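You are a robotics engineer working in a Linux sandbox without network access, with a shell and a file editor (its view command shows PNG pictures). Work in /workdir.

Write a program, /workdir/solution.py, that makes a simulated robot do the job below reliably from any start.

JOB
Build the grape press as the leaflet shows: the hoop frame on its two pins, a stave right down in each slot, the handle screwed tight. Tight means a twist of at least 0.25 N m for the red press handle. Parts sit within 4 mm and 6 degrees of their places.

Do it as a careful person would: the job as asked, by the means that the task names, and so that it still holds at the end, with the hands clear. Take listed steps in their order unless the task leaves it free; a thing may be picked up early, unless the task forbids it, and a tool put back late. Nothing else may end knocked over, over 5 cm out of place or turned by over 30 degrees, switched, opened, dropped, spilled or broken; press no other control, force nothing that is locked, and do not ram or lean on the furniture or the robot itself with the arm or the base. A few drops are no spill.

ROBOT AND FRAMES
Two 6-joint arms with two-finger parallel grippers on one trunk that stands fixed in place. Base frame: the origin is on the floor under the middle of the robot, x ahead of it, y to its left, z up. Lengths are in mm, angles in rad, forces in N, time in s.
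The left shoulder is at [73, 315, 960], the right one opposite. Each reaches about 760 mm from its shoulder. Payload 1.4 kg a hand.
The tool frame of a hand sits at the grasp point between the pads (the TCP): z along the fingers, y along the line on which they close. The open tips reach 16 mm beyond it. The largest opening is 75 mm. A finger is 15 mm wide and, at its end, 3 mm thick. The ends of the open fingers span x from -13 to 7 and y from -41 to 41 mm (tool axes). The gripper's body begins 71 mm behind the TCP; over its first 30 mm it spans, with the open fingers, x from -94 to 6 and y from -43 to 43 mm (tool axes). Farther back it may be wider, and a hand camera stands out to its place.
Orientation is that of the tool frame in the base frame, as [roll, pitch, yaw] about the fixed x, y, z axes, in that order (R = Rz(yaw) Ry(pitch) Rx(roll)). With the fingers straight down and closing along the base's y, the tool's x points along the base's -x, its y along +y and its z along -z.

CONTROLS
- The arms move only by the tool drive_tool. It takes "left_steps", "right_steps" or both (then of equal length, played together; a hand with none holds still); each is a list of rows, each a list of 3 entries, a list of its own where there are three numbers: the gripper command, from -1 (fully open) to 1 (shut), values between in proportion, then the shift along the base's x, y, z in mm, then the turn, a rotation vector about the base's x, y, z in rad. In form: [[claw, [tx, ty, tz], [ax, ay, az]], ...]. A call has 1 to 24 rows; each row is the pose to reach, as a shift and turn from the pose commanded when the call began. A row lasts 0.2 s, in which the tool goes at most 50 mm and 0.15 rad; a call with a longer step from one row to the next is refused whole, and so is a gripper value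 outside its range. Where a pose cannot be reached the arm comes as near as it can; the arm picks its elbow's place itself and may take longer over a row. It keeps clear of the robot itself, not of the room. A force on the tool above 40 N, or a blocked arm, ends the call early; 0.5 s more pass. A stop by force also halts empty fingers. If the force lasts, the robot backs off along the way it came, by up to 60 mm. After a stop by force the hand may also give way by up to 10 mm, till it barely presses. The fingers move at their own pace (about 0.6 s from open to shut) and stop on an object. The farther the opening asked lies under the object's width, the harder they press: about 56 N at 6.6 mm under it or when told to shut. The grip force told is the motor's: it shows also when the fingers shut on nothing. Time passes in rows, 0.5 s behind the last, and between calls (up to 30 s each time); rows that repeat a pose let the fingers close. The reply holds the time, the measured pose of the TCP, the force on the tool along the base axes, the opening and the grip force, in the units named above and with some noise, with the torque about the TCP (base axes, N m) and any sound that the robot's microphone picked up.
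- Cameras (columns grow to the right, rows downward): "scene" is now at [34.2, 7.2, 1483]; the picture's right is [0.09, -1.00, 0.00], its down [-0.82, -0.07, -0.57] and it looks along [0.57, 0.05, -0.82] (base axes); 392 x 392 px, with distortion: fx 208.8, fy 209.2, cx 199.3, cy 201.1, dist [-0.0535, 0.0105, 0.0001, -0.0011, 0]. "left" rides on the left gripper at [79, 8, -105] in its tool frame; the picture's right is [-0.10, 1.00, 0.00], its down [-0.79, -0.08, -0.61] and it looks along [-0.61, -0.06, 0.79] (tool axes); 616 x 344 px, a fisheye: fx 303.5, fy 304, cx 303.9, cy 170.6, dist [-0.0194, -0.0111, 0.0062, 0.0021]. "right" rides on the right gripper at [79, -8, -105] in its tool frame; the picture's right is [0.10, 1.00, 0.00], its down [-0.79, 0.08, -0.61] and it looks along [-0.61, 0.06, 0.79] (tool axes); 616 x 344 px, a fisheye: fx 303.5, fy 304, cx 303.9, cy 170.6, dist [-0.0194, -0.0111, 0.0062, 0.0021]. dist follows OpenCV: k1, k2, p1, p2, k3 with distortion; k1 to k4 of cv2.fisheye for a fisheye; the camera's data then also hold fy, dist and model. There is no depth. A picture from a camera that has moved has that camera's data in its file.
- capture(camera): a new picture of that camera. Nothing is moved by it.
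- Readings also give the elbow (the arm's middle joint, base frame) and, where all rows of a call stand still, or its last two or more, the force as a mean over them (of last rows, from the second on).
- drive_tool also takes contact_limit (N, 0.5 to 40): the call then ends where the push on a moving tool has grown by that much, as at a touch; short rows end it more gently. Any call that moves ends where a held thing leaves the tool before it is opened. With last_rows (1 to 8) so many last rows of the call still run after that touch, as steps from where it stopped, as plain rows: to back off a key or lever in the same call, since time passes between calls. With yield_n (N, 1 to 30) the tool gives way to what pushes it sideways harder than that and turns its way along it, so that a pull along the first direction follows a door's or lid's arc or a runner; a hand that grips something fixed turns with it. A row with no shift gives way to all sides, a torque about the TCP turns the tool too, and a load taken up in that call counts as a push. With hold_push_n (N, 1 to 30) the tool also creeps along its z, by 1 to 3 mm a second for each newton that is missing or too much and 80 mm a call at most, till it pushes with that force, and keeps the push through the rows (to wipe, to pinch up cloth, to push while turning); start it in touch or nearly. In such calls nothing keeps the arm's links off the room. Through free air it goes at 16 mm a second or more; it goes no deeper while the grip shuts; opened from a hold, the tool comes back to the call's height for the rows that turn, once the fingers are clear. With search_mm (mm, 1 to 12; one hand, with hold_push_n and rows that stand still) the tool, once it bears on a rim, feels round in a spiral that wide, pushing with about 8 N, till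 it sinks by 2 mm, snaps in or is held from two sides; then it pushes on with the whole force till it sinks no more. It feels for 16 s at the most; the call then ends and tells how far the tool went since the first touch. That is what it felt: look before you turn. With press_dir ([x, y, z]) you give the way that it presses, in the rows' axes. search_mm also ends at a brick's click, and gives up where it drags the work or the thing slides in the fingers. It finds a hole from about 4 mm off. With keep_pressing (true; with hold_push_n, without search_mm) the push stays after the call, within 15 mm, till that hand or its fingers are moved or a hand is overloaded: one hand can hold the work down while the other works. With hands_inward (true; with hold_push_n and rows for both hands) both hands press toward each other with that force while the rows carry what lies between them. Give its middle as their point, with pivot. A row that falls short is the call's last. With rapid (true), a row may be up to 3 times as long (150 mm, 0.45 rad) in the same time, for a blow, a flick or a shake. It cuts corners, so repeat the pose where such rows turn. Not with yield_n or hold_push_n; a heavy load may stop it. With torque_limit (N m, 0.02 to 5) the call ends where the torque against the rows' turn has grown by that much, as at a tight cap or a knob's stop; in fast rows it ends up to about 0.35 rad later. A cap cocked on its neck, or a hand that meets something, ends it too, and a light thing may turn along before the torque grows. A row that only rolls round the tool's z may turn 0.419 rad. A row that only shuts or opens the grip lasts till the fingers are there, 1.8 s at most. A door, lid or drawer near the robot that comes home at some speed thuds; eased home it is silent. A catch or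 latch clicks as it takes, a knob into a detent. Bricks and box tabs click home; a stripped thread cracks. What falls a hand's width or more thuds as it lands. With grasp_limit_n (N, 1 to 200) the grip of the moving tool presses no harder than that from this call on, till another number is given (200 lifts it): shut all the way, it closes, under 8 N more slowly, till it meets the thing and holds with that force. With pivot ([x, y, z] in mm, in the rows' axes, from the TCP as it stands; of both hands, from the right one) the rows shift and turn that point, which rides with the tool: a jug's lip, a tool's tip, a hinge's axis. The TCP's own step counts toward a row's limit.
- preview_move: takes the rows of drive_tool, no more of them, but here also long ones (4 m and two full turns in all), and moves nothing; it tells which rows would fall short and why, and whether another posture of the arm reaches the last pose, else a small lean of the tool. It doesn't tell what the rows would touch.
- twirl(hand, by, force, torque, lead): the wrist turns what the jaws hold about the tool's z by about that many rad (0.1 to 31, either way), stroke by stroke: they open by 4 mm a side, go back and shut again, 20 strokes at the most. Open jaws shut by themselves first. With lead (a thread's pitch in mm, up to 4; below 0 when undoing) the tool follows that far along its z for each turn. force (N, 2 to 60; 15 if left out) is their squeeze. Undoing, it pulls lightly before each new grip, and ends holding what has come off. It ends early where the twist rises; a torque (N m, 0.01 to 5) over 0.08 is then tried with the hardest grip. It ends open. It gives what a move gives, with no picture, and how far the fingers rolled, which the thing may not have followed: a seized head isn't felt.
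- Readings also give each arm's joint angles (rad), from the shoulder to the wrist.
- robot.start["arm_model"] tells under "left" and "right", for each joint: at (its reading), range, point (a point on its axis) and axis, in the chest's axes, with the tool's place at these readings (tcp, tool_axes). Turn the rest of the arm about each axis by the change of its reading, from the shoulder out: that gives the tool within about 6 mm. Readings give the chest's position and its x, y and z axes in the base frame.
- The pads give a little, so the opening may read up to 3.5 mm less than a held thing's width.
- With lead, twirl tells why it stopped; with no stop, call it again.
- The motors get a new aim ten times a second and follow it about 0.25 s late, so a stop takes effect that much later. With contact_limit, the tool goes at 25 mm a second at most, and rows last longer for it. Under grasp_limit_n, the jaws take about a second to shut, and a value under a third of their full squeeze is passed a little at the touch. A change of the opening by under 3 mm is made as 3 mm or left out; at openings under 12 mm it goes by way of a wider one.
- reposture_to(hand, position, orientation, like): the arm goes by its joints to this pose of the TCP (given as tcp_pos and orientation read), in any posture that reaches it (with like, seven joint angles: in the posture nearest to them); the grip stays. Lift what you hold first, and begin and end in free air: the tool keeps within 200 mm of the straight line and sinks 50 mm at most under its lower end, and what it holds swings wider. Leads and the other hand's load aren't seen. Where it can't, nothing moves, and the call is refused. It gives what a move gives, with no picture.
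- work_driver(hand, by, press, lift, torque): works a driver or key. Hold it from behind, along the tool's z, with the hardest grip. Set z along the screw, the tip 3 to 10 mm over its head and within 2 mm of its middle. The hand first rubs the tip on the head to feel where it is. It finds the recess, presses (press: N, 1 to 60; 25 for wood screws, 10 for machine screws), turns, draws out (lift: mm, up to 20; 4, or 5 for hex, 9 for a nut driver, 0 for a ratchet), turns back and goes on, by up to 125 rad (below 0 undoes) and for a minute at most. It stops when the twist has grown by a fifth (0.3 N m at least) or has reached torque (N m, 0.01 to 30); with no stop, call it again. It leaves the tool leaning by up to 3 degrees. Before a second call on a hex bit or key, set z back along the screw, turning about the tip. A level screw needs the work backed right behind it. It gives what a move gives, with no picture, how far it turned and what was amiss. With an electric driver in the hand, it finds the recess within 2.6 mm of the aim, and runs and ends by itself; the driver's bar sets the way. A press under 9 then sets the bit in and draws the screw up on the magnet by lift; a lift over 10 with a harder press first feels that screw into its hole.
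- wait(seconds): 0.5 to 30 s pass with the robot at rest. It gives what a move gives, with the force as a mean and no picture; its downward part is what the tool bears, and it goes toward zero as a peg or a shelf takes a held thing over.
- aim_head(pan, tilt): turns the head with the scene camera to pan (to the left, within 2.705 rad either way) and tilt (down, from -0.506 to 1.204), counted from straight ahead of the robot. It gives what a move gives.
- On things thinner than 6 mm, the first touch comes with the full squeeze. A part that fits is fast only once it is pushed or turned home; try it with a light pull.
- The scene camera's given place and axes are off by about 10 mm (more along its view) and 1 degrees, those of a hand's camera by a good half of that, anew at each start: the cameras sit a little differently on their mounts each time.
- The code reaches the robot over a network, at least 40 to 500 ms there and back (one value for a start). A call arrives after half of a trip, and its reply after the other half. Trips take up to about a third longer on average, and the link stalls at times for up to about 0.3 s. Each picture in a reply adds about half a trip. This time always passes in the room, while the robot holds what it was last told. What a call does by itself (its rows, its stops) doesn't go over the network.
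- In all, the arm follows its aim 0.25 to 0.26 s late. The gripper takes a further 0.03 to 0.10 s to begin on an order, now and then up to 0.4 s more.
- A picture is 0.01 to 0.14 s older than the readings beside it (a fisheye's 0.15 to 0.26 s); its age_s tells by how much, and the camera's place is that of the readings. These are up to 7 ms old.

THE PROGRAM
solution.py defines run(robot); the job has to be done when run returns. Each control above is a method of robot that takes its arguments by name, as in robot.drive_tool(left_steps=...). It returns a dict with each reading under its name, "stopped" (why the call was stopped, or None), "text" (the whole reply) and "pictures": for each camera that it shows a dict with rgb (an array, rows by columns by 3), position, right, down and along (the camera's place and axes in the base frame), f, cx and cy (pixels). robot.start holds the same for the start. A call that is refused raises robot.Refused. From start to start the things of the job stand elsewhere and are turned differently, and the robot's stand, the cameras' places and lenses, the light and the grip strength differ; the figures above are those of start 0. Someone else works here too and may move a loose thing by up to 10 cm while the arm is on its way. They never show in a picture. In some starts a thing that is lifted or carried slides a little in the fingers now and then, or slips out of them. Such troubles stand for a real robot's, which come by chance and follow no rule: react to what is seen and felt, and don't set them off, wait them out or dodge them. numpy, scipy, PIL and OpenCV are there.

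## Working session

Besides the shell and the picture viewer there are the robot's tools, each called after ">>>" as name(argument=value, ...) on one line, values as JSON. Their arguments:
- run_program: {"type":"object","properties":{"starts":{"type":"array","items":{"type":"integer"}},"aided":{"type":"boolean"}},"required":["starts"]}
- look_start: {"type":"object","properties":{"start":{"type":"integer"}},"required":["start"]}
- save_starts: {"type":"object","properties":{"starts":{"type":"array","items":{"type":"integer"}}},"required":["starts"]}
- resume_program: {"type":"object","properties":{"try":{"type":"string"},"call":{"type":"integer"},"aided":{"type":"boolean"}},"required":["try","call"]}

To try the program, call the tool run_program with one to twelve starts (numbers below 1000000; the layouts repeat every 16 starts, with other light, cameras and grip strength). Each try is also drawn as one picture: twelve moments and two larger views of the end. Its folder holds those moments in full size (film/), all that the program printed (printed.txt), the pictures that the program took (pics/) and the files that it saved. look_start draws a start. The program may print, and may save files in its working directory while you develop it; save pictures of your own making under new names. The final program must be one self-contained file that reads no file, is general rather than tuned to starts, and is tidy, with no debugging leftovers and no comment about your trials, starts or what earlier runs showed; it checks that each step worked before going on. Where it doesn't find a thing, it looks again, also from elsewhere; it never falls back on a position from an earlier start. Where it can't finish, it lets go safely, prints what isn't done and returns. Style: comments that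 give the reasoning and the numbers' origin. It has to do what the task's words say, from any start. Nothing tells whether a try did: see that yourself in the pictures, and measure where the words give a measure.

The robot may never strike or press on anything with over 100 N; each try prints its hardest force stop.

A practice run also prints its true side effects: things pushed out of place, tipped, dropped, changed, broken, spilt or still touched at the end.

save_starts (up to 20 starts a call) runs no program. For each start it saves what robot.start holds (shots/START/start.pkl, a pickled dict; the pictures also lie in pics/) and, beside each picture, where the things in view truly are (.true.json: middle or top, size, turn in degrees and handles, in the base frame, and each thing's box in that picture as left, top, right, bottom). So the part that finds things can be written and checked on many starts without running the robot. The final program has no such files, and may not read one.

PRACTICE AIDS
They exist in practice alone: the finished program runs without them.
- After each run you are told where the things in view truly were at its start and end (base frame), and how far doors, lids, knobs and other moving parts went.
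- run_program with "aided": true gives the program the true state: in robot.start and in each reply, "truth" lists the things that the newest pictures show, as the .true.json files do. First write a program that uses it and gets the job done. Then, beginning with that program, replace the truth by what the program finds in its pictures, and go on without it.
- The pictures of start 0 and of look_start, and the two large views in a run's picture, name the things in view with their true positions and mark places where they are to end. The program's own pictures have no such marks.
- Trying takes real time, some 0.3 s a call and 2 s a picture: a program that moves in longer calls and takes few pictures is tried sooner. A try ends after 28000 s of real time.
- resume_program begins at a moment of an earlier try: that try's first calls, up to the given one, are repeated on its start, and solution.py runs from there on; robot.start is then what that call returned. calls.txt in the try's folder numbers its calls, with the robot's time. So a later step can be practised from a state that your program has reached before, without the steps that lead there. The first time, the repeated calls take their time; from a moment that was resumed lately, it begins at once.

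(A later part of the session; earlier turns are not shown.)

```bash
cd /workdir && sed -n 1,260p src/g_hands.py
```

```text
# ----------------------------------------------------------------------------------------------
# Handling the parts
# ----------------------------------------------------------------------------------------------

class Hands:
    """Moving about, looking, taking and putting. One arm works at a time; the other waits aside."""

    def __init__(self, robot):
        self.world = World(robot)
        self.arms, self.parked, self.grip = self.world.arms, set(), None
        self.back = np.inf  # how far ahead the base stood at first: the leaflet stands behind that
        self.vacated = np.zeros(3)  # where the last part was taken from

    def nearest_arm(self, point):
        return min(self.arms, key=lambda arm: arm.distance(point))

    def other(self, arm):
        return self.arms[1 - self.arms.index(arm)]

    def park(self, arm):
        """Folds the arm to its own side, out of the head camera's view of the job."""
        if arm not in self.parked:
            arm.resync()
            side = np.sign(arm.axis[1])
            azimuth = side * max(1.25, 1.3 + side * self.world.ahead)
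            goal = joints_for(arm.side, pose(tool_axes(azimuth, 0.0), arm.axis + 230.0 * toward(azimuth) + 1020.0 * UP))
            arm.follow(Room(self.world, arm).route(goal, arm.width, pace=45.0))
            self.parked.add(arm)

    def travel(self, arm, T, opening=None, alone=True):
        if alone:
            self.park(self.other(arm))
        self.parked.discard(arm)
        arm.resync()
        path = Room(self.world, arm).route(arm.solve(T), max(arm.width, opening or 0.0))
        if opening is not None:
            arm.aim_grip(opening)
        arm.settle(T, path, rounds=1)

    def viewpoints(self, arm, target, distances, tilts=(-0.25, 0.0, 0.2, 0.4, 0.55)):
        """Poses, the best first, from which the arm's camera sees the target between or under the fingers."""
        room, options = Room(self.world, arm, ignore=[idle for idle in self.arms if idle.load is None]), []
        for far, swing, tilt in itertools.product(distances, (0.0, -0.4, 0.4, -0.8, 0.8, -1.4, 1.4), tilts):
            R = tool_axes(bearing(target - arm.axis) + swing, tilt)
            T = pose(R, target - R @ (CAMERA + far * unit([-0.4, 0.0, 0.9])))
            cost = awkwardness(arm, [T]) + 0.3 * tilt + 0.4 * (tilt < 0.0) + 0.004 * abs(far - distances[0])
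            if (cost < np.inf and arm.distance(T[:3, 3]) > 200.0 and T[:3, 3] @ toward(self.world.ahead) < self.back + 100.0
                    and room.gap(T, OPEN) >= room.AMPLE):
                options.append((cost, swing, T))
        options.sort(key=lambda option: option[0])
        swings = [swing for _, swing, _ in options]
        return [T for k, (_, swing, T) in enumerate(options) if swing not in swings[:k]]

    def inspect(self, arm, target, distances=(330.0, 280.0, 400.0)):
        """Goes to one viewpoint after the other, for as long as the caller wants more."""
        for T in self.viewpoints(arm, target, distances):
            self.travel(arm, T, OPEN)
            yield T

    def see(self, arm, part, hanging=0.0):
        """Measures a part from where the arm is, or else from elsewhere."""
        T, covariance = part.local.copy(), self.world.filter.own_doubt(part).copy()
        for _ in itertools.chain([None], itertools.islice(self.inspect(arm, part.middle, (260.0, 330.0)), 3)):
            seen = self.world.look(arm, part, hanging=hanging)[1]
            if part in seen and (part.parent is None or part.parent in seen) and (part.kind != 'stave' or part.match > STAVE_MATCH):
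                return
            if part.parent is not None:
                self.world.put(part, part.parent.T @ T, part.parent, covariance)
        if part.kind == 'stave':
            self.world.forget(part)
        raise Setback(f'the {part.kind} is not to be seen where it should be')

    def expect(self, part, place, turn=0.0):
        """Notes a part as lying in its place, with the doubt of one that has just been let go."""
        self.world.put(part, spun(pose_of(place), turn), place.parent, doubt(1.0, 0.0, 0.0, 3.0) if place.parent is None else doubt(0.6, 2.0, 1.0, 3.0))

    def placed(self, kind, place):
        """The part that is in the place, or None."""
        apart = {part: np.abs(part.local[:3, 3] - place.local[:3, 3]) for part in self.world.all(kind) if part.parent is place.parent}
        return next((part for part, d in apart.items() if max(d[:2]) < 15.0 and (kind != 'block' or d[2] < 9.0)), None)

    def sight(self, arm, part):
        """Looks at a part that is about to be touched. Returns how far it is from where it was thought to be."""
        was = apply(inv(arm.T) @ part.T, part.shape.box)
        self.world.filter.widen(part, doubt(1.0, 0.0, 0.0, 1.0))
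        seen = self.world.look(arm, part)[1]
        if part in seen or (part.parent in seen and part.seen < ENOUGH_POINTS):
            return np.linalg.norm(apply(inv(arm.T) @ part.T, part.shape.box) - was, axis=1).max()
        self.world.sure.discard(part)
        self.see(arm, part)
        return np.inf

    def take(self, part, place):
        """Takes the part with a grip that suits its place, and lifts it. Returns the Grip, or None if none suits."""
        world = self.world
        for _ in range(4):
            grip = choose_grip(world, self.arms, part, place)
            if grip is None:
                return None
            arm = grip.arm

            def tool(lift):
                return shifted(spun(part.T, grip.turn) @ grip.G, lift * UP)

            self.travel(arm, tool(55.0), grip.hold.opening)
            if self.sight(arm, part) > 25.0:
                continue
            over = part.shape.box[1, 2] - grip.hold.tips + 9.0
            arm.settle(tool(over), arm.line(tool(over), 15.0), rounds=1)
            if self.sight(arm, part) < 10.0:
                break
        else:
            raise Setback(f'the {part.kind} does not stay put')
        arm.settle(tool(over))
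        if arm.slide(-over * UP, 9.0, insist=2.0)[2] < -6.0:
            arm.slide(over * UP)
            raise Setback(f'the fingers came down on the {part.kind}')
        arm.open_to(0.0)
        if not -5.0 < arm.width - grip.hold.width < 3.0:
            arm.open_to(grip.hold.opening)
            arm.slide(over * UP)
            raise Setback(f'the fingers missed the {part.kind}')
        # The pads centre and square the part; along them it stays as it stood.
        slip = step_between(np.eye(4), inv(arm.T) @ spun(part.T, grip.turn) @ grip.G) * [1, 0, 1, 0, 1, 0]
        held = moved(np.eye(4), slip) @ inv(grip.G)
        # A part that is taken out of the press again must come all the way up.
        lift = 55.0 if part.parent is not place.parent or part.parent is None else max(pose_of(place)[2, 3] + place.entry - part.at[2], 20.0)
        arm.load, self.grip, self.vacated = part, grip, part.at
        world.put(part, arm.T @ held, arm, doubt_in_fingers(part, held, 1.0, 0.025, 0.01))
        arm.slide(lift * UP)
        self.check_load(arm)
        return grip

    def check_load(self, arm):
        """Looks, and measures how the load sits in the fingers. Returns what was seen."""
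        part = arm.load
        seen = self.world.look(arm, part)[1]
        if part not in seen:
            raise Setback(f'the {part.kind} is not in the fingers as it was')
        return seen

    @staticmethod
    def tool_over(grip, place, lift):
        return shifted(spun(pose_of(place), grip.place_turn), lift * UP) @ inv(grip.arm.load.local)

    def post_watcher(self, arm):
        """Has the other arm look from the side at the foot of the arm's load. Returns it, or None if it has no such view."""
        watcher, foot, options = self.other(arm), arm.load.at, []
        for T in self.viewpoints(watcher, foot, (390.0, 450.0, 520.0), (0.4, 0.55, 0.7, 0.85)):
            way = bearing(foot - apply(T, CAMERA))
            if np.sign(arm.axis[1]) * wrap(way - bearing(foot - arm.axis)) > 0.6:  # on its own side of the forearm
                # It sees best what goes across its view, and a load swings across the line on which the fingers close.
                options.append((0.15 * len(options) - abs(toward(way) @ arm.T[:3, 1]), T))
        for _, T in sorted(options, key=lambda option: option[0]):
            with contextlib.suppress(Setback):
                self.travel(watcher, T, OPEN, alone=False)
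                return watcher
        return None

    def bring_over(self, grip, place, watcher, offset):
        """Holds the load truly over its place, but for the offset."""
        arm = grip.arm
        for _ in range(3):
            self.check_load(arm)
            if watcher is not None:
                self.world.look(watcher, arm.load)
            T = shifted(self.tool_over(grip, place, place.entry), offset)
            far = np.linalg.norm(step_between(arm.T, T) * [1, 1, 1, 100, 100, 100])
            if far > 40.0:
                self.travel(arm, T, alone=False)
            else:
                arm.settle(T, arm.line(T, 12.0) if far > 8.0 else ())
            if far < 4.0:
                break

    def enter(self, grip, place, depth):
        """Carries the load over and lowers it by the depth. Where it meets a rim or glances off, it comes up and is
        aimed anew, with the other arm watching. Beyond a lean of 28 degrees, a hand's camera sees neither a stave's
        foot nor its slot, so the other arm watches from the first."""
        arm, part, watcher = grip.arm, grip.arm.load, None
        stave = part.kind == 'stave'
        self.travel(arm, self.tool_over(grip, place, place.entry))
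        # The looks are good to about 1 mm, which is also a slot's play; later tries feel round the aim.
        for tries, (x, y) in enumerate([(0, 0), (0, 0), (0, -1.5), (0, 1.5), (-1.5, 0), (1.5, 0), (0, -3), (0, 3)]):
            if watcher is None and (tries or (stave and -grip.G[2, 2] < np.cos(np.radians(28)))):
                watcher = self.post_watcher(arm)
            self.bring_over(grip, place, watcher, pose_of(place)[:3, :3] @ [x, y, 0.0])
            short = arm.slide(-depth * UP, 6.0, insist=1.0)
            if stave:  # turned by 3 degrees, it jams in the slot's mouth
                short = arm.wiggle(part.at)
            astray = stave and np.hypot(*short[:2]) > 3.5
            if stave and watcher is not None and part in self.world.look(watcher, part)[1]:
                astray = np.hypot(*(part.at - pose_of(place)[:3, 3])[:2]) > 6.0  # beside the hoop, it is 13 mm off
            if short[2] > -8.0 and not astray:
                return
            arm.slide(depth * UP)
        raise Setback(f'the {part.kind} does not go in')

    def find_pins(self, grip, place):
        """Lowers the frame all the way. Where it stays on top of its pins, it comes up and is turned a little."""
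        arm = grip.arm
        for turn in (0.0, 0.04, -0.04, 0.08, -0.08, 0.0):
            if arm.shortfall()[2] > -7.0:
                return
            arm.slide(30.0 * UP)
            self.check_load(arm)
            arm.settle(self.tool_over(grip._replace(place_turn=grip.place_turn + turn), place, 30.0))
            arm.slide(-30.0 * UP, 6.0, insist=2.0)
        raise Setback('the frame does not go on its pins')

    def put(self, grip, place):
        """Lowers the load into its place as far as the hand has room, and lets go."""
        arm = grip.arm
        self.enter(grip, place, 26.0)
        room, release = Room(self.world, arm), place.slack
        for lift in np.arange(place.slack, -0.1, -2.0):
            poses = [self.tool_over(grip, place, lift - down) for down in (0.0, 4.0)]
            if awkwardness(arm, poses) == np.inf or min(room.gap(T, grip.hold.opening) for T in poses) < 2.5:
                break
            release = lift
        with contextlib.suppress(Setback):  # the load is guided by now, and what becomes of it will be seen
            arm.slide((release + 26.0 - place.entry) * UP, 10.0, insist=2.0)
        if arm.load.kind == 'frame' and place.parent is not None:
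            self.find_pins(grip, place)
        self.let_go(grip, place)

    def let_go(self, grip, place):
        arm, part = grip.arm, grip.arm.load
        clear = self.tool_over(grip, place, max(place.entry, 45.0))[2, 3]
        arm.load = None
        self.expect(part, place, grip.place_turn)
        arm.follow([arm.aim])
        arm.open_to(min(grip.hold.opening, grip.hold.width + place.play))
        arm.rise(clear - arm.pose_at(arm.aim)[2, 3])
        self.see(arm, part, hanging=place.entry - 10.0)

    def touch(self, part, options, width, ignore=()):
        """Puts the fingertips on the part in the best of the options, which a function gives by what is known
        then (see choose_touch). Returns the arm and its shift; or None if there is no way."""
        for _ in range(4):
            chosen, planned = choose_touch(self.world, options(), width, ignore), part.T
            if chosen is None:
                return None
            arm, T, shift = chosen
            self.travel(arm, shifted(T, 45.0 * UP), width)
            if self.sight(arm, part) < 20.0:
                T = shifted(T, apply(part.T @ inv(planned), T[:3, 3]) - T[:3, 3] + 45.0 * UP)
                arm.settle(T, rounds=2)
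                arm.slide(-45.0 * UP, 10.0, insist=2.0)
                return arm, shift
        raise Setback(f'the {part.kind} does not stay put')

    def lift_off(self, arm, part, gone, turn_doubt):
        """Lifts the fingertips from a part that they have drawn about that far, and looks where it has got to."""
        self.world.put(part, shifted(part.T, gone * [1, 1, 0]), None, doubt(12.0, 0.0, 0.0, turn_doubt))
        arm.rise(55.0)
        self.see(arm, part)
```

```bash
cd /workdir && sed -n 261,480p src/g_hands.py
```

```text
class Mover(Hands):
    """Finding things, and getting them within reach."""

    def __init__(self, robot):
        super().__init__(robot)
        self.top = None  # the outline within which things may be put

    def free_places(self, part, shunned=()):
        """Rows of x, y and yaw at which the part can lie on the table, clear of other things and the shunned outlines."""
        grid, rows = np.mgrid[-200.0:800.0:15.0, -900.0:900.0:15.0].reshape(2, -1).T, []
        own = np.linalg.norm(grid - (part.at if part.parent is None else self.vacated)[:2], axis=1) < 16.0
        grid = grid[(depth_in(self.top, grid) > 20.0) & (own | (grid @ toward(self.world.ahead)[:2] < self.back))]
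        for yaw in yaws(20, 180) if ALIKE[part.kind] is BOTH_WAYS else (0.0,):
            outline = turned(hull(np.concatenate(part.shape.corners)), yaw)
            spots = grid[depth_in(self.top, grid[:, None] + outline).min(1) > 8.0]
            for taken in [*shunned] + [other.footprint() for other in self.world.standing() if other is not part]:
                spots = spots[depth_in(taken[:, None] - outline, spots) < -15.0]
            rows.append(np.c_[spots, np.full(len(spots), yaw)])
        return np.concatenate(rows)

    def spare_places(self, part, arms, shunned=()):
        """Some unlike places, the handiest for the arms first, at which to leave the part for a while."""
        if part.kind == 'stave':
            free = [place for place in pockets(self.world.one('rack')) if self.placed('stave', place) is None]
            return sorted(free, key=lambda place: max(arm.distance(pose_of(place)[:3, 3]) for arm in arms))
        rows, chosen = self.free_places(part, shunned), []
        # An arm works best at about 430 mm from its axis, with the fingers heading away from that.
        headings = rows[:, 2] - bearing((rows[:, :2] - arms[0].axis[:2]).T) + np.array([[hold.heading] for hold in HOLDS[part.kind]])
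        off = (np.max([np.abs(arm.distance(rows) - 430.0) for arm in arms], 0)
               + 100.0 * np.abs(wrap(headings, np.pi)).min(0) * (ALIKE[part.kind] is BOTH_WAYS))
        for x, y, yaw in rows[np.argsort(off)]:
            if len(chosen) < 30 and all(np.hypot(x - a, y - b) + 60.0 * abs(wrap(yaw - c, np.pi)) > 40.0 for a, b, c in chosen):
                chosen.append((x, y, yaw))
        return [Place(None, upright(x, y, TABLE_Z, yaw), 30.0, 0.0, ALIKE[part.kind]) for x, y, yaw in chosen]

    def set_aside(self, part, place, shunned=()):
        """Lays the part where it can be taken anew for the place. Returns whether there was such a spot."""
        world, goal = self.world, part.T if place is None else pose_of(place)
        takers = sorted((arm for arm in self.arms if choose_grip(world, [arm], part, None)), key=lambda arm: arm.distance(goal[:3, 3]))
        for giver in sorted(self.arms, key=lambda arm: arm.distance(goal[:3, 3])) if takers else ():
            for between in self.spare_places(part, [giver, takers[0]], shunned):
                grip = self.take(part, between) if choose_grip(world, [giver], part, place, where=pose_of(between)) else None
                if grip is not None:
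                    self.put(grip, between)
                    return True
        return False

    def drag(self, part):
        """Draws a small part nearer with shut fingers. Returns whether there was a way."""
        def options():
            outward = bearing(part.at - self.nearest_arm(part.at).axis)
            shifts = np.array([-far * toward(outward + swing) for far in (75.0, 50.0) for swing in np.arange(-1.2, 1.3, 0.3)])
            # Other small parts in the way are just nudged along.
            costs = shifts @ toward(outward) / 60.0 + sum(np.where(hit, 1.5 if other.kind in SMALL else np.inf, 0.0)
                                                          for other, hit in in_the_way(self.world, part, shifts).items())
            return [(costs[k] + cost, T, shifts[k]) for k in np.argsort(costs)[:8] if costs[k] < np.inf
                    for cost, T in drag_poses(part, outward, shifts[k])]

        touched = self.touch(part, options, 0.0, ignore=[part]) if part.kind in SMALL else None
        if touched is None:
            return False
        arm, shift = touched
        start, began = arm.pose_at(arm.aim), arm.at
        # The tips press down with 4 N, and lead by the 2 N at which such a part then slides.
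        press, pull = (wrench_of(force, start[:3, :3] @ TIPS) for force in (-4.0 * UP, 2.2 * unit(shift)))
        with contextlib.suppress(Setback):  # if the part sticks, what has been gained is kept
            arm.follow([arm.aim] * 3, press, hold=0)
            arm.follow([arm.aim, *arm.line(shifted(start, shift), 8.0)], press + pull)
        arm.follow([arm.solve(shifted(start, (arm.at - began) * [1, 1, 0]))], hold=0)
        self.lift_off(arm, part, arm.at - began, 25.0)
        return True

    def pull(self, base, goal):
        """Pinches a wall on that side of the base, and slides the base to the goal. Returns whether there was a way."""
        def options():
            shift = (goal - base.at) * [1, 1, 0]
            # Held off its line of travel, the base would swing round.
            offs = [abs(wrap(np.arctan2(hold.y, hold.x) + base.yaw - bearing(shift))) for hold in WALLS]
            # Pads that sit askew on the wall creep off it, so they are trusted for a short way only.
            short = shift * min(1.0, 50.0 / np.linalg.norm(shift))
            return [(1.5 * off + 0.3 * tilt + 2.0 * abs(sideways), base.T @ tool_on(hold, tilt, sideways), short if sideways else shift)
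                    for hold, off in zip(WALLS, offs) if off < 0.5 for tilt in TILTS[:7] for sideways in (0.0, -0.15, 0.15, -0.3, 0.3)]

        touched = self.touch(base, options, 19.0)
        if touched is None:
            return False
        arm, shift = touched
        way, began, rest = unit(shift), arm.at, np.inf
        arm.open_to(0.0)
        with contextlib.suppress(Setback):  # if the base sticks, what has been gained is kept
            while 1.0 < arm.width < 12.0:
                # The base slides at about 17 N, which stretch the arm by 6 mm. Asked for 26 N, the tool creeps 4 mm a row.
                before, rest = rest, (began + shift - arm.at) @ way + 6.0
                if not 6.0 < rest < before - 2.0:
                    break
                if before == np.inf:
                    arm.follow([arm.aim] * 3, wrench_of(10.0 * way - 2.0 * UP), hold=0)
                arm.drive(np.zeros((int(np.clip(rest / 4.0, 3, 14)), 6)), hold_push_n=26.0, press_dir=way.tolist())
        arm.resync()
        gone = arm.at - began
        arm.open_to(19.0)
        self.world.unturned.add(base)
        self.lift_off(arm, base, gone, 8.0)
        return True

    def fetch(self, parts, place):
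        """Takes one of the parts with a grip that suits the place. If there is none, one of them is first laid elsewhere."""
        # Beyond 680 mm the arm is nearly straight, and too unsure to grip.
        for _ in range(3):
            if self.nearest_arm(parts[0].at).distance(parts[0].at) < 680.0 or not self.drag(parts[0]):
                break
        for _ in range(7):
            for part in parts:
                grip = self.take(part, place)
                if grip is not None:
                    return grip
            if not (any(self.set_aside(part, place) for part in parts)
                    or any(self.drag(part) for part in parts if not choose_grip(self.world, self.arms, part, None))):
                break
        raise Setback(f'no grip gets a {parts[0].kind} to its place')

    def search(self):
        """Goes on looking till every part has been found, and has been confirmed from near."""
        world, world.ghosts = self.world, []
        lookouts = [(arm, arm.axis + far * toward(world.ahead + swing) + TABLE_Z * UP)
                    for arm in self.arms for far in (290.0, 520.0) for swing in (0.0, -0.6, 0.6, -1.2, 1.2)]
        for _ in range(30):
            body = next((body for body in world.standing() if body not in world.sure), None)
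            # The small parts are laid out together, so what is missing is likely near the others.
            near = np.mean([other.at for other in world.bodies if other.kind in SMALL] or [np.zeros(3)], 0)
            lookouts.sort(key=lambda lookout: np.linalg.norm(lookout[1] - near) + 1e4 * (depth_in(world.table(), lookout[1]) < -80.0))
            if body is not None:
                self.confirm(body)
            elif world.missing() and lookouts:
                arm, target = lookouts.pop(0)
                for _ in itertools.islice(self.inspect(arm, target, (400.0, 330.0, 470.0)), 1):
                    world.discover(world.look(arm)[0])
                    world.discover(world.survey_view())  # the arm no longer hides from the head what it did
            else:
                break
        if world.missing():
            raise Setback(f'not to be found: {", ".join(world.missing())}')

    def seek_staves(self, places):
        """Looks whether staves that have been lost stand in some of the places."""
        world, holder = self.world, places[0].parent
        arm = self.nearest_arm(holder.at)
        viewpoints = itertools.islice(self.inspect(arm, holder.at + 80.0 * UP), 4)
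        while len(world.all('stave')) < len(POCKETS) and next(viewpoints, None) is not None:
            view = world.look(arm)[0]
            for place in places:
                if self.placed('stave', place) is None:
                    stave = Body('stave', SHAPES['stave'], np.eye(4))
                    self.expect(stave, place)
                    if world.try_fit(view, [stave])[0] < STAVE_MATCH + 0.05 or stave.seen < 50:
                        world.forget(stave)

    def confirm(self, body):
        """Looks at a body from near, and forgets it if it isn't there."""
        world, seen = self.world, []
        for arm in sorted(self.arms, key=lambda arm: arm.distance(body.at)):
            for _ in itertools.islice(self.inspect(arm, body.middle, (330.0, 400.0, 470.0)), 2):
                view, found = world.look(arm)
                world.discover(view)
                seen.append(body in found)
                if body in world.sure:
                    return
        if any(seen) or not seen or any(rider in world.sure for rider in world.group(body)):
            world.sure.add(body)
        else:
            world.forget(body)
            world.ghosts.append(body)

    def put_back(self, arm):
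        """Puts the load in a spare place."""
        part, room = arm.load, Room(self.world, arm, ignore=self.arms)
        for place in self.spare_places(part, [arm]):
            cost, turn = best_turn(room, pose_of(place), place.turns, inv(part.local), (0.0, place.entry), self.grip.hold.opening)
            if cost < np.inf:
                return self.put(self.grip._replace(place_turn=turn), place)

    def set_down(self, arm):
        """The last resort: lowers the load, however it sits in the fingers, till it bears on a free spot of the table."""
        part, spots = arm.load, self.free_places(arm.load)
        off = np.abs(arm.distance(spots) - 430.0) + 0.3 * np.linalg.norm(spots[:, :2] - part.at[:2], axis=1)
        x, y, _ = spots[np.argmin(off + 500.0 * np.abs(wrap(spots[:, 2] - part.yaw, np.pi)))]
        self.travel(arm, shifted(arm.T, [x, y, TABLE_Z + 50.0] - part.at))
        arm.slide(-52.0 * UP, 6.0)
        arm.load = None
        self.world.forget(part)
        arm.open_to(self.grip.hold.opening)
        arm.rise(60.0)

    def lift_clear(self, arm):
        part = arm.load
        if part is not None and arm.width < 4.0:  # it has slipped out
            self.world.forget(part)
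            arm.load = part = None
        if part is None and arm.claw == 1.0 and arm.width > 4.0:
            arm.open_to(arm.width + 12.0)
        lowest = arm.at[2] - 16.0 if part is None else apply(part.T, part.shape.points)[:, 2].min()
        arm.rise(np.clip(TABLE_Z + SPINDLE_TOP + 10.0 - lowest, 0.0, 45.0 if part is None else 160.0))

    def free_hand(self, arm):
        """After a setback: lifts the hand clear, and puts down what it still holds."""
        self.lift_clear(arm)
        for put_down in (self.put_back, self.set_down):
            try:
                if arm.load is not None:
                    put_down(arm)
            except Setback:
                self.lift_clear(arm)
        if arm.load is not None:
            raise Setback(f'there is no place for the {arm.load.kind} in the {arm.side} hand')
```

```bash
cd /workdir && cat src/h_job.py
```

```text
# ----------------------------------------------------------------------------------------------
# The job
# ----------------------------------------------------------------------------------------------

HANDLE_Z = 162.0  # the top of the collar; each part lies on the one before
# Where a fingertip presses on a part that isn't down: how far from its middle, and how high.
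PRESS_AT = {'strainer': (24.0, 3.4), 'board': (28.0, 15.4), 'block': (20.0, 18.0), 'collar': (13.0, 22.0), 'frame': (74.0, FRAME_TOP)}
CRANK = np.array([-2.0, 0.0, 2.0])  # the spot of the shut fingers that bears on the handle's rod; nearer the tips they ride over it
CRANK_AT = 42.0  # from the spindle: between the hub and the ball


def misfit(part, place):
    """By how much a part stands higher than its place, leans, and is turned."""
    off = inv(place.local) @ part.local
    return off[2, 3], np.linalg.norm(off[:2, 2]), abs(wrap(bearing(off[:3, 0]), np.pi)) * (place.turns is BOTH_WAYS)


class Job(Mover):

    @property
    def base(self):
        return self.world.one('base')

    def survey(self):
        """Finds all parts with the head's camera, and sets each arm's camera right against them."""
        world = self.world
        for arm in self.arms:
            self.park(arm)
        world.discover(world.survey_view())
        for base, arm in itertools.product(world.all('base'), self.arms):
            self.back = base.at @ toward(world.ahead) + 20.0
            for _ in self.inspect(arm, base.at + 40.0 * UP, (380.0, 450.0, 520.0)):
                view, seen = world.look(arm, base)
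                if base in seen:
                    world.discover(view)
                    break
        self.search()
        self.back = self.base.at @ toward(world.ahead) + 20.0
        self.top = np.concatenate([hull(world.table(surely=True))] + [body.footprint() for body in world.standing()])

    def best_shift(self):
        """Where to slide the base, and the small parts that lie in that way.

        The arm that takes the staves must reach all slots, which it does well up to 500 mm from the spindle and
        hardly at 560. The other parts can be handed over if their arm is too far, but that takes time."""
        world, base = self.world, self.base
        shifts = np.r_[np.zeros((1, 3)), np.mgrid[-240.0:240.0:12.0, -240.0:240.0:12.0, 0:1].reshape(3, -1).T]
        spots, far = base.at + shifts, np.linalg.norm(shifts, axis=1)
        stave_arm = self.nearest_arm(world.one('rack').at)
        parts_arm = self.nearest_arm(np.mean([body.at for body in world.standing() if body.kind in SMALL], 0))
        cost = (2.0 * (np.maximum(stave_arm.distance(spots) - 485.0, 0.0) / 50.0) ** 2 + 1.2 * ramp(parts_arm.distance(spots), 505.0, 600.0)
                + 0.2 * (far > 0.0) + 0.002 * far)
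        cost[(depth_in(self.top, spots) < PAN_RADIUS) & (far > 0.0)] = np.inf  # its feet stand under the rim
        hits = in_the_way(world, base, shifts, 20.0)
        best = np.argmin(cost + sum(np.where(hit, 0.25 if other.kind in SMALL else np.inf, 0.0) for other, hit in hits.items()))
        return shifts[best], [other for other, hit in hits.items() if hit[best]]

    def bring_base(self):
        base = self.base
        for _ in range(8):
            shift, blockers = self.best_shift()
            if np.linalg.norm(shift) < 25.0:
                return
            if blockers:
                swept = hull([base.footprint() + along * shift[:2] + 16.0 * toward(a)[:2] for along in (0, 1) for a in yaws(90, 360)])
                if not self.set_aside(blockers[0], None, [swept]):
                    raise Setback(f'there is no room for the {blockers[0].kind} that is in the way of the base')
            elif not self.pull(base, base.at + shift):
                raise Setback('the base cannot be pulled nearer')

    def loose(self, kind):
        return [part for part in self.world.all(kind) if part.parent is not self.base]

    def install(self, kind, place, order):
        """Brings a part of the kind to the place, unless one is there, and sees to it that it sits right."""
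        if self.placed(kind, place) is None:
            if not self.loose(kind):
                raise Setback(f'no {kind} is to be found')
            for body in [self.base] + self.loose(kind):
                if body in self.world.unturned:
                    self.see(self.nearest_arm(body.at), body)
            self.put(self.fetch(sorted(self.loose(kind), key=order), place), place)
        self.put_right(self.placed(kind, place), place)

    def put_right(self, part, place):
        """Presses, turns or puts in anew a part that doesn't sit right."""
        if part not in self.world.sure:
            self.expect(part, place, wrap(part.yaw - bearing(pose_of(place)[:3, 0])))
            self.see(self.nearest_arm(part.at), part, hanging=place.entry - 10.0)
        for tries in range(6):
            high, tilt, turn = misfit(part, place)
            # The job allows 4 mm and 6 degrees; the rest is left for the error of the look. The wide frame leans least.
            if high < (3.0 if tries == 0 else 4.0) and tilt < (0.035 if part.kind == 'frame' else 0.07):
                if turn < 0.055 or part.kind != 'block':
                    return
                self.square(part, place)
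            elif tries % 3 < 2:
                self.press_down(part, place)
            elif (grip := self.take(part, place)) is not None:
                self.put(grip, place)
        raise Setback(f'the {part.kind} does not sit right')

    def press_down(self, part, place):
        def options():
            inward = [bearing(arm.axis - part.at) for arm in self.arms]
            if part.kind == 'stave':
                points = [apply(part.T, [0.0, 0.0, STAVE_LENGTH])]
            else:
                points = [apply(part.T, PRESS_AT[part.kind][0] * toward(angle) + PRESS_AT[part.kind][1] * UP) for angle in yaws(180, 360)]
            return [(tilt, tips_at(point, angle + np.pi + swing, tilt), np.zeros(3))
                    for point in points for angle in inward for swing in (0.0, -0.6, 0.6) for tilt in TILTS[:9]]

        touched = self.touch(part, options, 0.0, ignore=[part])
        if touched is None:
            raise Setback(f'the {part.kind} stands too high and is out of reach')
        arm = touched[0]
        for force in (3.0, 6.0):
            arm.follow([arm.solve(arm.T)] * 3, wrench_of(-force * UP, arm.T[:3, :3] @ TIPS))
        arm.follow([arm.solve(arm.T)] * 2)
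        arm.slide(45.0 * UP)
        self.expect(part, place, wrap(part.yaw - bearing(pose_of(place)[:3, 0])))
        self.see(arm, part, hanging=place.entry - 10.0)

    def square(self, block, place):
        """Turns a block into line about the spindle, by closing the fingers on its end."""
        hold = Hold(0.0, -30.0, 0.0, 8.0, 34.0, 52.0)
        touched = self.touch(self.base, lambda: [(0.5 * tilt, spun(pose_of(place), turn) @ tool_on(hold, tilt), np.zeros(3))
                                                 for turn in BOTH_WAYS for tilt in TILTS[:-2]], hold.opening)
        if touched is None:
            raise Setback('the block is askew and out of reach')
        arm = touched[0]
        arm.open_to(hold.width - 2.0)
        arm.open_to(hold.opening)
        self.expect(block, place)
        arm.slide(45.0 * UP)
        self.see(arm, block)

    def on_spindle(self, kind, z, yaw=0.0):
        entry = SPINDLE_TOP + 10.0 - z
        return Place(self.base, upright(0.0, 0.0, z, yaw), entry, min(66.0, entry - 30.0), ALIKE[kind])

    def stack(self, kind, z, yaw=0.0):
        # The part nearest to the base is most in the way.
        self.install(kind, self.on_spindle(kind, z, yaw), lambda part: np.linalg.norm(part.at - self.base.at))

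    def check_blocks(self):
        """Fingers pass close by the two upper blocks, and may have turned them."""
        for k in (1, 2):
            place = self.on_spindle('block', 86.0 + 18.0 * k, k * np.pi / 2)
            block = self.placed('block', place)
            self.world.put(block, block.T, self.base, doubt(0.6, 0.5, 0.3, 5.0))
            self.put_right(block, place._replace(entry=0.0))

    def seat_frame(self):
        self.world.unturned.add(self.base)  # the pins leave little room for an error in its yaw
        self.install('frame', Place(self.base, upright(0.0, 0.0, PAN_FLOOR), SPINDLE_TOP + 11.0 - PAN_FLOOR, 0.0, BOTH_WAYS, 5.5), id)

    def set_stave(self, slot):
        # The staves nearest to the base are kept for last: only they may be within reach of both arms.
        self.install('stave', slots(self.base)[slot], lambda part: -np.linalg.norm(part.at - self.base.at))

    def start_handle(self):
        """Sets the handle on the spindle's tip and turns it on, pressing lightly, as far as the wrist goes."""
        place = Place(self.base, upright(0.0, 0.0, HANDLE_Z), SPINDLE_TOP + 10.0 - HANDLE_Z, 10.0, ANY_WAY)
        if self.placed('handle', place) is not None:
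            return
        grip = self.fetch([self.world.one('handle')], place)
        arm, room = grip.arm, Room(self.world, grip.arm)

        def cost(turn):
            poses = [self.tool_over(grip._replace(place_turn=turn), place, lift) for lift in (8.0, place.entry)]
            return awkwardness(arm, poses) if room.gap(poses[0], grip.hold.opening) > 3.0 else np.inf

        limit = cost(grip.place_turn) + 0.7
        last, first = (list(itertools.takewhile(lambda turn: cost(turn) <= limit, grip.place_turn + way * yaws(5, 65)))[-1] for way in (-1, 1))
        self.enter(grip._replace(place_turn=first), place, 20.0)  # it comes to rest on the thread after 16 mm
        on = shifted(arm.pose_at(arm.aim), -arm.shortfall()[2] * UP)
        about = upright(*self.base.at)
        with contextlib.suppress(Setback):  # once on the thread, it must not be lifted again
            arm.follow([arm.aim] + [arm.solve(spun(about, -turn) @ inv(about) @ on) for turn in np.arange(0.0, first - last, 0.075)], wrench_of(-3.0 * UP))
            arm.follow([arm.aim])
        here = upright(0.0, 0.0, arm.load.at[2] - TABLE_Z, arm.load.yaw - self.base.yaw)
        self.let_go(grip._replace(place_turn=0.0), place._replace(local=here, entry=0.0))

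    def crank_pose(self, arm, angle, z, tilt):
        R = tool_axes(bearing(self.base.at - arm.axis), tilt)
        return pose(R, self.base.at + CRANK_AT * toward(angle) + (z + HANDLE_ARM_Z) * UP - R @ CRANK)

    def crank_angle(self, arm):
        return bearing(apply(arm.T, CRANK) - self.base.at)

    def engage(self):
        """Lowers shut fingers midway between the rods, behind the one that runs away from the arm or to its left.
        Returns the arm, the fingers' angle about the spindle and their tilt."""
        handle, arm = self.world.one('handle'), self.nearest_arm(self.base.at)
        if handle in self.world.unturned:
            self.see(arm, handle)
        z, heading, room = handle.local[2, 3], bearing(self.base.at - arm.axis), Room(self.world, arm, ignore=[handle, *self.arms])
        # At about 40 degrees the hand's body passes over the hub, and its camera over the staves.
        for tilt in np.radians([40, 35, 45, 30, 50, 25]):
            circle = [self.crank_pose(arm, angle, HANDLE_Z, tilt) for angle in yaws(30, 360)]
            if awkwardness(arm, circle) < 1.0 and min(room.gap(T, 0.0) for T in circle) > 3.0:
                break
        else:
            raise Setback('the fingers cannot go round the spindle')
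        angle = heading + 0.2 + (handle.yaw - heading - 0.2) % np.pi + np.pi / 2
        self.travel(arm, self.crank_pose(arm, angle, z + 45.0, tilt), 0.0)
        if arm.slide(-45.0 * UP, insist=2.0)[2] < -5.0:
            arm.slide(45.0 * UP)
            self.world.unturned.add(handle)
            raise Setback('the fingers came down on the handle')
        return arm, angle, tilt

    def engaged(self, arm, z):
        """Whether the fingers are still on the circle on which they bear on a rod of the handle at the height z."""
        spot = apply(arm.T, CRANK) - self.base.at
        return abs(np.hypot(*spot[:2]) - CRANK_AT) < 10.0 and spot[2] - z - HANDLE_ARM_Z < 7.5

    def disengage(self, arm, tilt):
        handle, angle = self.world.one('handle'), self.crank_angle(arm)
        z = handle.local[2, 3]
        arm.follow([arm.solve(self.crank_pose(arm, angle + back, z, tilt)) for back in (0.0, 0.0, 0.2, 0.4)])
        arm.slide(45.0 * UP)
        self.world.unturned.add(handle)
        self.see(arm, handle)

    def follow_handle(self, arm, z):
        """The rod lies about 0.35 rad ahead of the middle of the fingers that push it."""
        handle = self.world.one('handle')
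        self.world.put(handle, upright(*self.base.at[:2], TABLE_Z + z, self.crank_angle(arm) - 0.35), self.base, doubt(0.5, 2.5, 0.7, 12.0))

    def run_down(self):
        """Cranks the handle round with the fingers till it stalls on the collar. The thread's pitch is 2 mm."""
        handle = self.world.one('handle')
        arm, angle, tilt = self.engage()
        heading, z = bearing(self.base.at - arm.axis), handle.local[2, 3]
        for eighth in range(1, 8 * 10):
            angles, z = angle - np.pi / 16 * np.arange(1, 5), max(z - 0.25, HANDLE_Z)
            # 2 N turn the free handle. Pulled toward the arm, the leaning fingers would ride up without a push down.
            forces = [2.0 * toward(a - np.pi / 2) for a in angles]
            arm.follow([arm.solve(self.crank_pose(arm, a, z, tilt)) for a in angles],
                       np.array([wrench_of(f + np.tan(tilt) * min(f @ toward(heading), 0.0) * UP) for f in forces]))
            angle = angles[-1]
            stalled = wrap(self.crank_angle(arm) - angle) > 0.45  # running free, they lag by 0.15 at most
            if stalled or eighth % 8 == 0:
                self.follow_handle(arm, z)
            if stalled:
                break
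            if eighth % 8 == 0:
                self.world.look(arm, handle)
                z = handle.local[2, 3]
        self.disengage(arm, tilt)
        if not stalled or abs(handle.local[2, 3] - HANDLE_Z) > 2.5:
            raise Setback('the handle has not come down on the collar')

    def tighten(self):
        """Pushes the rod with 12 N at 42 mm: twice the twist that is asked for, and too little to slide the base."""
        handle = self.world.one('handle')
        arm, angle, tilt = self.engage()
        angles = angle - np.linspace(0.0, np.pi / 2 - 0.35, 9)
        arm.follow([arm.solve(self.crank_pose(arm, a, HANDLE_Z, tilt)) for a in angles])
        angle = angles[-1]
        forces, before = [3.0, 6.0, 8.0, 10.0, 11.0, 12.0, 12.0, 12.0], np.nan
        while forces and self.engaged(arm, HANDLE_Z):
            force = forces.pop(0)
            arm.follow([arm.solve(self.crank_pose(arm, angle, HANDLE_Z, tilt))] * 2, wrench_of(force * toward(angle - 0.35 - np.pi / 2)))
            before, angle = angle, self.crank_angle(arm)
        held = self.engaged(arm, HANDLE_Z) and abs(wrap(angle - before)) < 0.08
        self.follow_handle(arm, HANDLE_Z)
        self.disengage(arm, tilt)
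        if not held or abs(handle.local[2, 3] - HANDLE_Z) > 2.5:
            raise Setback('the handle did not stand up to the push')

    def steps(self):
        return ([('survey', self.survey, ()), ('base', self.bring_base, ()),
                 ('strainer', self.stack, ('strainer', 34.0)), ('board', self.stack, ('board', 56.0))]
                + [(f'block {k + 1}', self.stack, ('block', 86.0 + 18.0 * k, k * np.pi / 2)) for k in range(3)]
                + [('frame', self.seat_frame, ()), ('blocks in line', self.check_blocks, ())]
                + [(f'stave {k + 1}', self.set_stave, (k,)) for k in range(12)]
                + [('blocks in line', self.check_blocks, ()), ('collar', self.stack, ('collar', 140.0)), ('handle', self.start_handle, ()),
                   ('running the handle down', self.run_down, ()), ('tightening', self.tighten, ())])

    def withdraw(self):
        for arm in self.arms:
            if arm not in self.parked:
                self.free_hand(arm)
        for arm in self.arms:
            self.park(arm)

    def recover(self):
        """Frees the hands, and finds anew what is not where it was."""
        world = self.world
        self.withdraw()
        view, seen = world.look(None)
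        world.sure -= {body for body in world.standing() if body not in seen}
        world.discover(view)
        self.search()
        self.seek_staves(pockets(world.one('rack')))
        self.seek_staves(slots(self.base))

    def attempt(self, name, step, arguments):
        """Does a step, with a fresh start after each setback. Returns whether it is done."""
        for tries in range(6):
            try:
                if tries and self.top is not None:
                    self.recover()
                step(*arguments)
                return True
            except Setback as setback:
                print(f'{name}: {setback}')
        return False


def run(robot):
    job = Job(robot)
    steps = job.steps()
    left = [name for name, _, _ in itertools.dropwhile(lambda step: job.attempt(*step), steps)]
    try:
        job.withdraw()
    except Setback as setback:
        print(f'withdrawing: {setback}')
    print('Not done: ' + ', '.join(left) if left else 'The press is built.')
```

```bash
cd /workdir && sed -n 95,181p src/a_geom.py; grep -n "def hand_spheres" -A22 src/c_parts.py; cat /tmp/p2.py
```

```text
    return pose(expm(step[3:]) @ T[:3, :3], T[:3, 3] + step[:3])


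def step_between(A, B):
    """The step that moves A to B."""
    return np.r_[B[:3, 3] - A[:3, 3], logm(B[:3, :3] @ A[:3, :3].T)]


def bearing(v):
    return np.arctan2(v[1], v[0])


def toward(angle):
    return np.array([np.cos(angle), np.sin(angle), 0.0])


def hull(points):
    xy = np.asarray(points)[..., :2].reshape(-1, 2)
    return xy[ConvexHull(xy).vertices]


def depth_in(points, at):
    """How far the places at lie inside the points' hull, seen from above; below 0 outside."""
    corners = hull(points)
    sides, to = np.roll(corners, -1, 0) - corners, np.asarray(at)[..., None, :2] - corners
    inward = np.min((to[..., 1] * sides[:, 0] - to[..., 0] * sides[:, 1]) / np.linalg.norm(sides, axis=1), -1)
    along = np.clip(np.sum(to * sides, -1) / np.sum(sides ** 2, 1), 0.0, 1.0)
    return np.where(inward > 0.0, inward, -np.linalg.norm(to - along[..., None] * sides, axis=-1).min(-1))


def tool_axes(heading, tilt):
    """Fingers that lean from straight down by tilt, tips toward the heading, and close level across it.

    The camera is then behind and under them."""
    return rot_z(heading) @ rot_y(-tilt) @ DOWN


# The links, from robot.start["arm_model"]. The joints are: azimuth, shoulder, elbow, wrist pitch, wrist yaw, roll.
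ARM_AXIS = {'left': np.array([60.0, 300.0, 0.0]), 'right': np.array([60.0, -300.0, 0.0])}
SHOULDER = np.array([20.0, 0.0, 960.0])  # from the foot of the arm's upright axis
UPPER_ARM, FOREARM, FOREARM_BEND = 264.0, np.hypot(245.0, 60.0), np.arctan2(60.0, 245.0)
WRIST_LINK = 74.0
WRIST = np.array([-44.0, 0.0, -166.3])  # where the last two axes meet, in the tool frame
LOWEST = np.array([-2.5, -1.5, FOREARM_BEND + 0.32, -1.53, -1.53, -2.05])  # the elbow keeps 7 mm of reach in hand
HIGHEST = np.array([2.5, 2.0, 3.0, 1.53, 1.53, 2.05])
RESERVE = np.array([0.03, 0.03, 0.13, 0.025, 0.025, 0.025])  # by how much a command may lie beyond these


def links(side, q):
    """The elbow's and the wrist pitch joint's places, and the tool's pose."""
    azimuth, shoulder, elbow, pitch, yaw, roll = q
    turn, lean = rot_z(azimuth), shoulder + elbow + pitch - np.pi
    first = SHOULDER + rot_y(shoulder)[:, 2] * UPPER_ARM
    second = first + rot_y(shoulder + elbow - FOREARM_BEND)[:, 2] * FOREARM
    third = second - rot_y(lean)[:, 2] * WRIST_LINK
    first, second, third = ARM_AXIS[side] + np.array([first, second, third]) @ turn.T
    R = turn @ rot_y(lean) @ rot_x(yaw) @ rot_z(roll) @ DOWN
    return first, second, pose(R, third - R @ WRIST)


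def forward(side, q):
    return links(side, q)[2]


def joints_for(side, T):
    """The joint angles for a tool pose. Beyond reach, the elbow comes out straight."""
    wrist = apply(T, WRIST) - ARM_AXIS[side]
    azimuth = bearing(wrist)
    M = rot_z(-azimuth) @ T[:3, :3] @ DOWN
    lean, yaw, roll = np.arctan2(M[0, 2], M[2, 2]), -np.arcsin(np.clip(M[1, 2], -1, 1)), np.arctan2(M[1, 0], M[1, 1])
    out = np.hypot(wrist[0], wrist[1]) + WRIST_LINK * np.sin(lean) - SHOULDER[0]
    up = wrist[2] + WRIST_LINK * np.cos(lean) - SHOULDER[2]
    bend = np.arccos(np.clip((out ** 2 + up ** 2 - UPPER_ARM ** 2 - FOREARM ** 2) / (2 * UPPER_ARM * FOREARM), -1, 1))
    shoulder = np.arctan2(out, up) - np.arctan2(FOREARM * np.sin(bend), UPPER_ARM + FOREARM * np.cos(bend))
    elbow = bend + FOREARM_BEND
    return np.array([azimuth, shoulder, elbow, lean + np.pi - shoulder - elbow, yaw, roll])


def leeway(q):
    """How far the nearest joint is from its limit."""
    return min(np.min(q - LOWEST), np.min(HIGHEST - q))


def slopes(function, x):
    """The steps of a pose per unit of each entry of x, as columns."""
    T = function(x)
    return np.array([step_between(T, function(x + 1e-4 * e)) for e in np.eye(len(x))]).T / 1e-4
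185:def hand_spheres(width):
186-    """Rows of x, y, z and radius that wrap the hand, for keeping it clear of things."""
187-    rows = []
188-    for z in np.r_[16.0, np.arange(11.0, -70.0, -7.0)]:
189-        thickness, back = (np.interp(-z, -FINGER[:, 0], FINGER[:, k]) for k in (1, 2))
190-        rows += [[x, side * (width / 2 + t), z, 0.0] for x in np.linspace(7.0, back, int((7.0 - back) / 8.0) + 2)
191-                 for side in (-1, 1) for t in (0.0, thickness)]
192-    # The gripper's body as the task gives it, and somewhat wider farther back; the camera (a 30 mm cube) on its arm.
193-    for z, half in ((-69.0, 38.0), (-81.0, 40.0), (-93.0, 42.0), (-110.0, 44.0), (-130.0, 40.0)):
194-        rows += [[x, y, z, 8.0] for x in np.linspace(-86.0, -2.0, 9) for y in np.linspace(-half, half, 9)
195-                 if z > -70.0 or x in (-86.0, -2.0) or abs(y) == half]
196-    rows += [[86.0, y, -115.0, 23.0] for y in (-8.0, 8.0)] + [[x, 0.0, -135.0, 18.0] for x in (15.0, 35.0, 55.0)]
197-    return np.array(rows + [[*WRIST, 45.0]])
import sys,re; sys.path.insert(0,'/workdir/dev')
import off; from off import *
from scipy.optimize import differential_evolution
out=pickle.load(open('/workdir/runs/044_start9/prev.pkl','rb'))
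S=hand_spheres(26); D=[]
for side,az,z,sw,ti,Ts,t in out:
    m=re.search(r'\(row (\d+): ([^;]*)',t)
    if m and 'body' in m[2]:
        k=int(m[1])-1
        if az==-1.2:
            q=joints_for(side,Ts[k]); e,w,_=links(side,q); print(side,z,sw,ti,k,'az %.2f'%q[0],'elbow',e.round(),'wrist',w.round(),'tcp',Ts[k][:3,3].round(),re.search(r'short by (\S+)',t)[1]); continue
        D.append((apply(Ts[k],S[:,:3]),apply(Ts[k-1],S[:,:3]),(side,az,z,sw,ti,400-12*k)))
def gap(P,p):
    X,Y,Z,R,H=p; P=P*[1,1,1]; P[:,1]=np.abs(P[:,1])
    d=P-[X,Y,Z]; box=np.where(d.max(1)<0,d.max(1),np.linalg.norm(np.maximum(d,0),axis=1))
    c=np.c_[np.hypot(P[:,0]-60,P[:,1]-300)-R,P[:,2]-H]; cyl=np.where(c.max(1)<0,c.max(1),np.linalg.norm(np.maximum(c,0),axis=1))
    return np.min(np.minimum(box,cyl)-S[:,3])
def res(p): return np.array([max(gap(a,p),0)+min(gap(b,p),0) for a,b,_ in D])
r=differential_evolution(lambda p:np.sum(np.abs(res(p))),[(120,220),(380,480),(760,880),(30,110),(850,1000)],maxiter=25,popsize=8,seed=0,polish=False)
print(r.x,r.fun); e=res(r.x); print([(D[i][2],round(e[i])) for i in np.argsort(-np.abs(e))[:14]])
```

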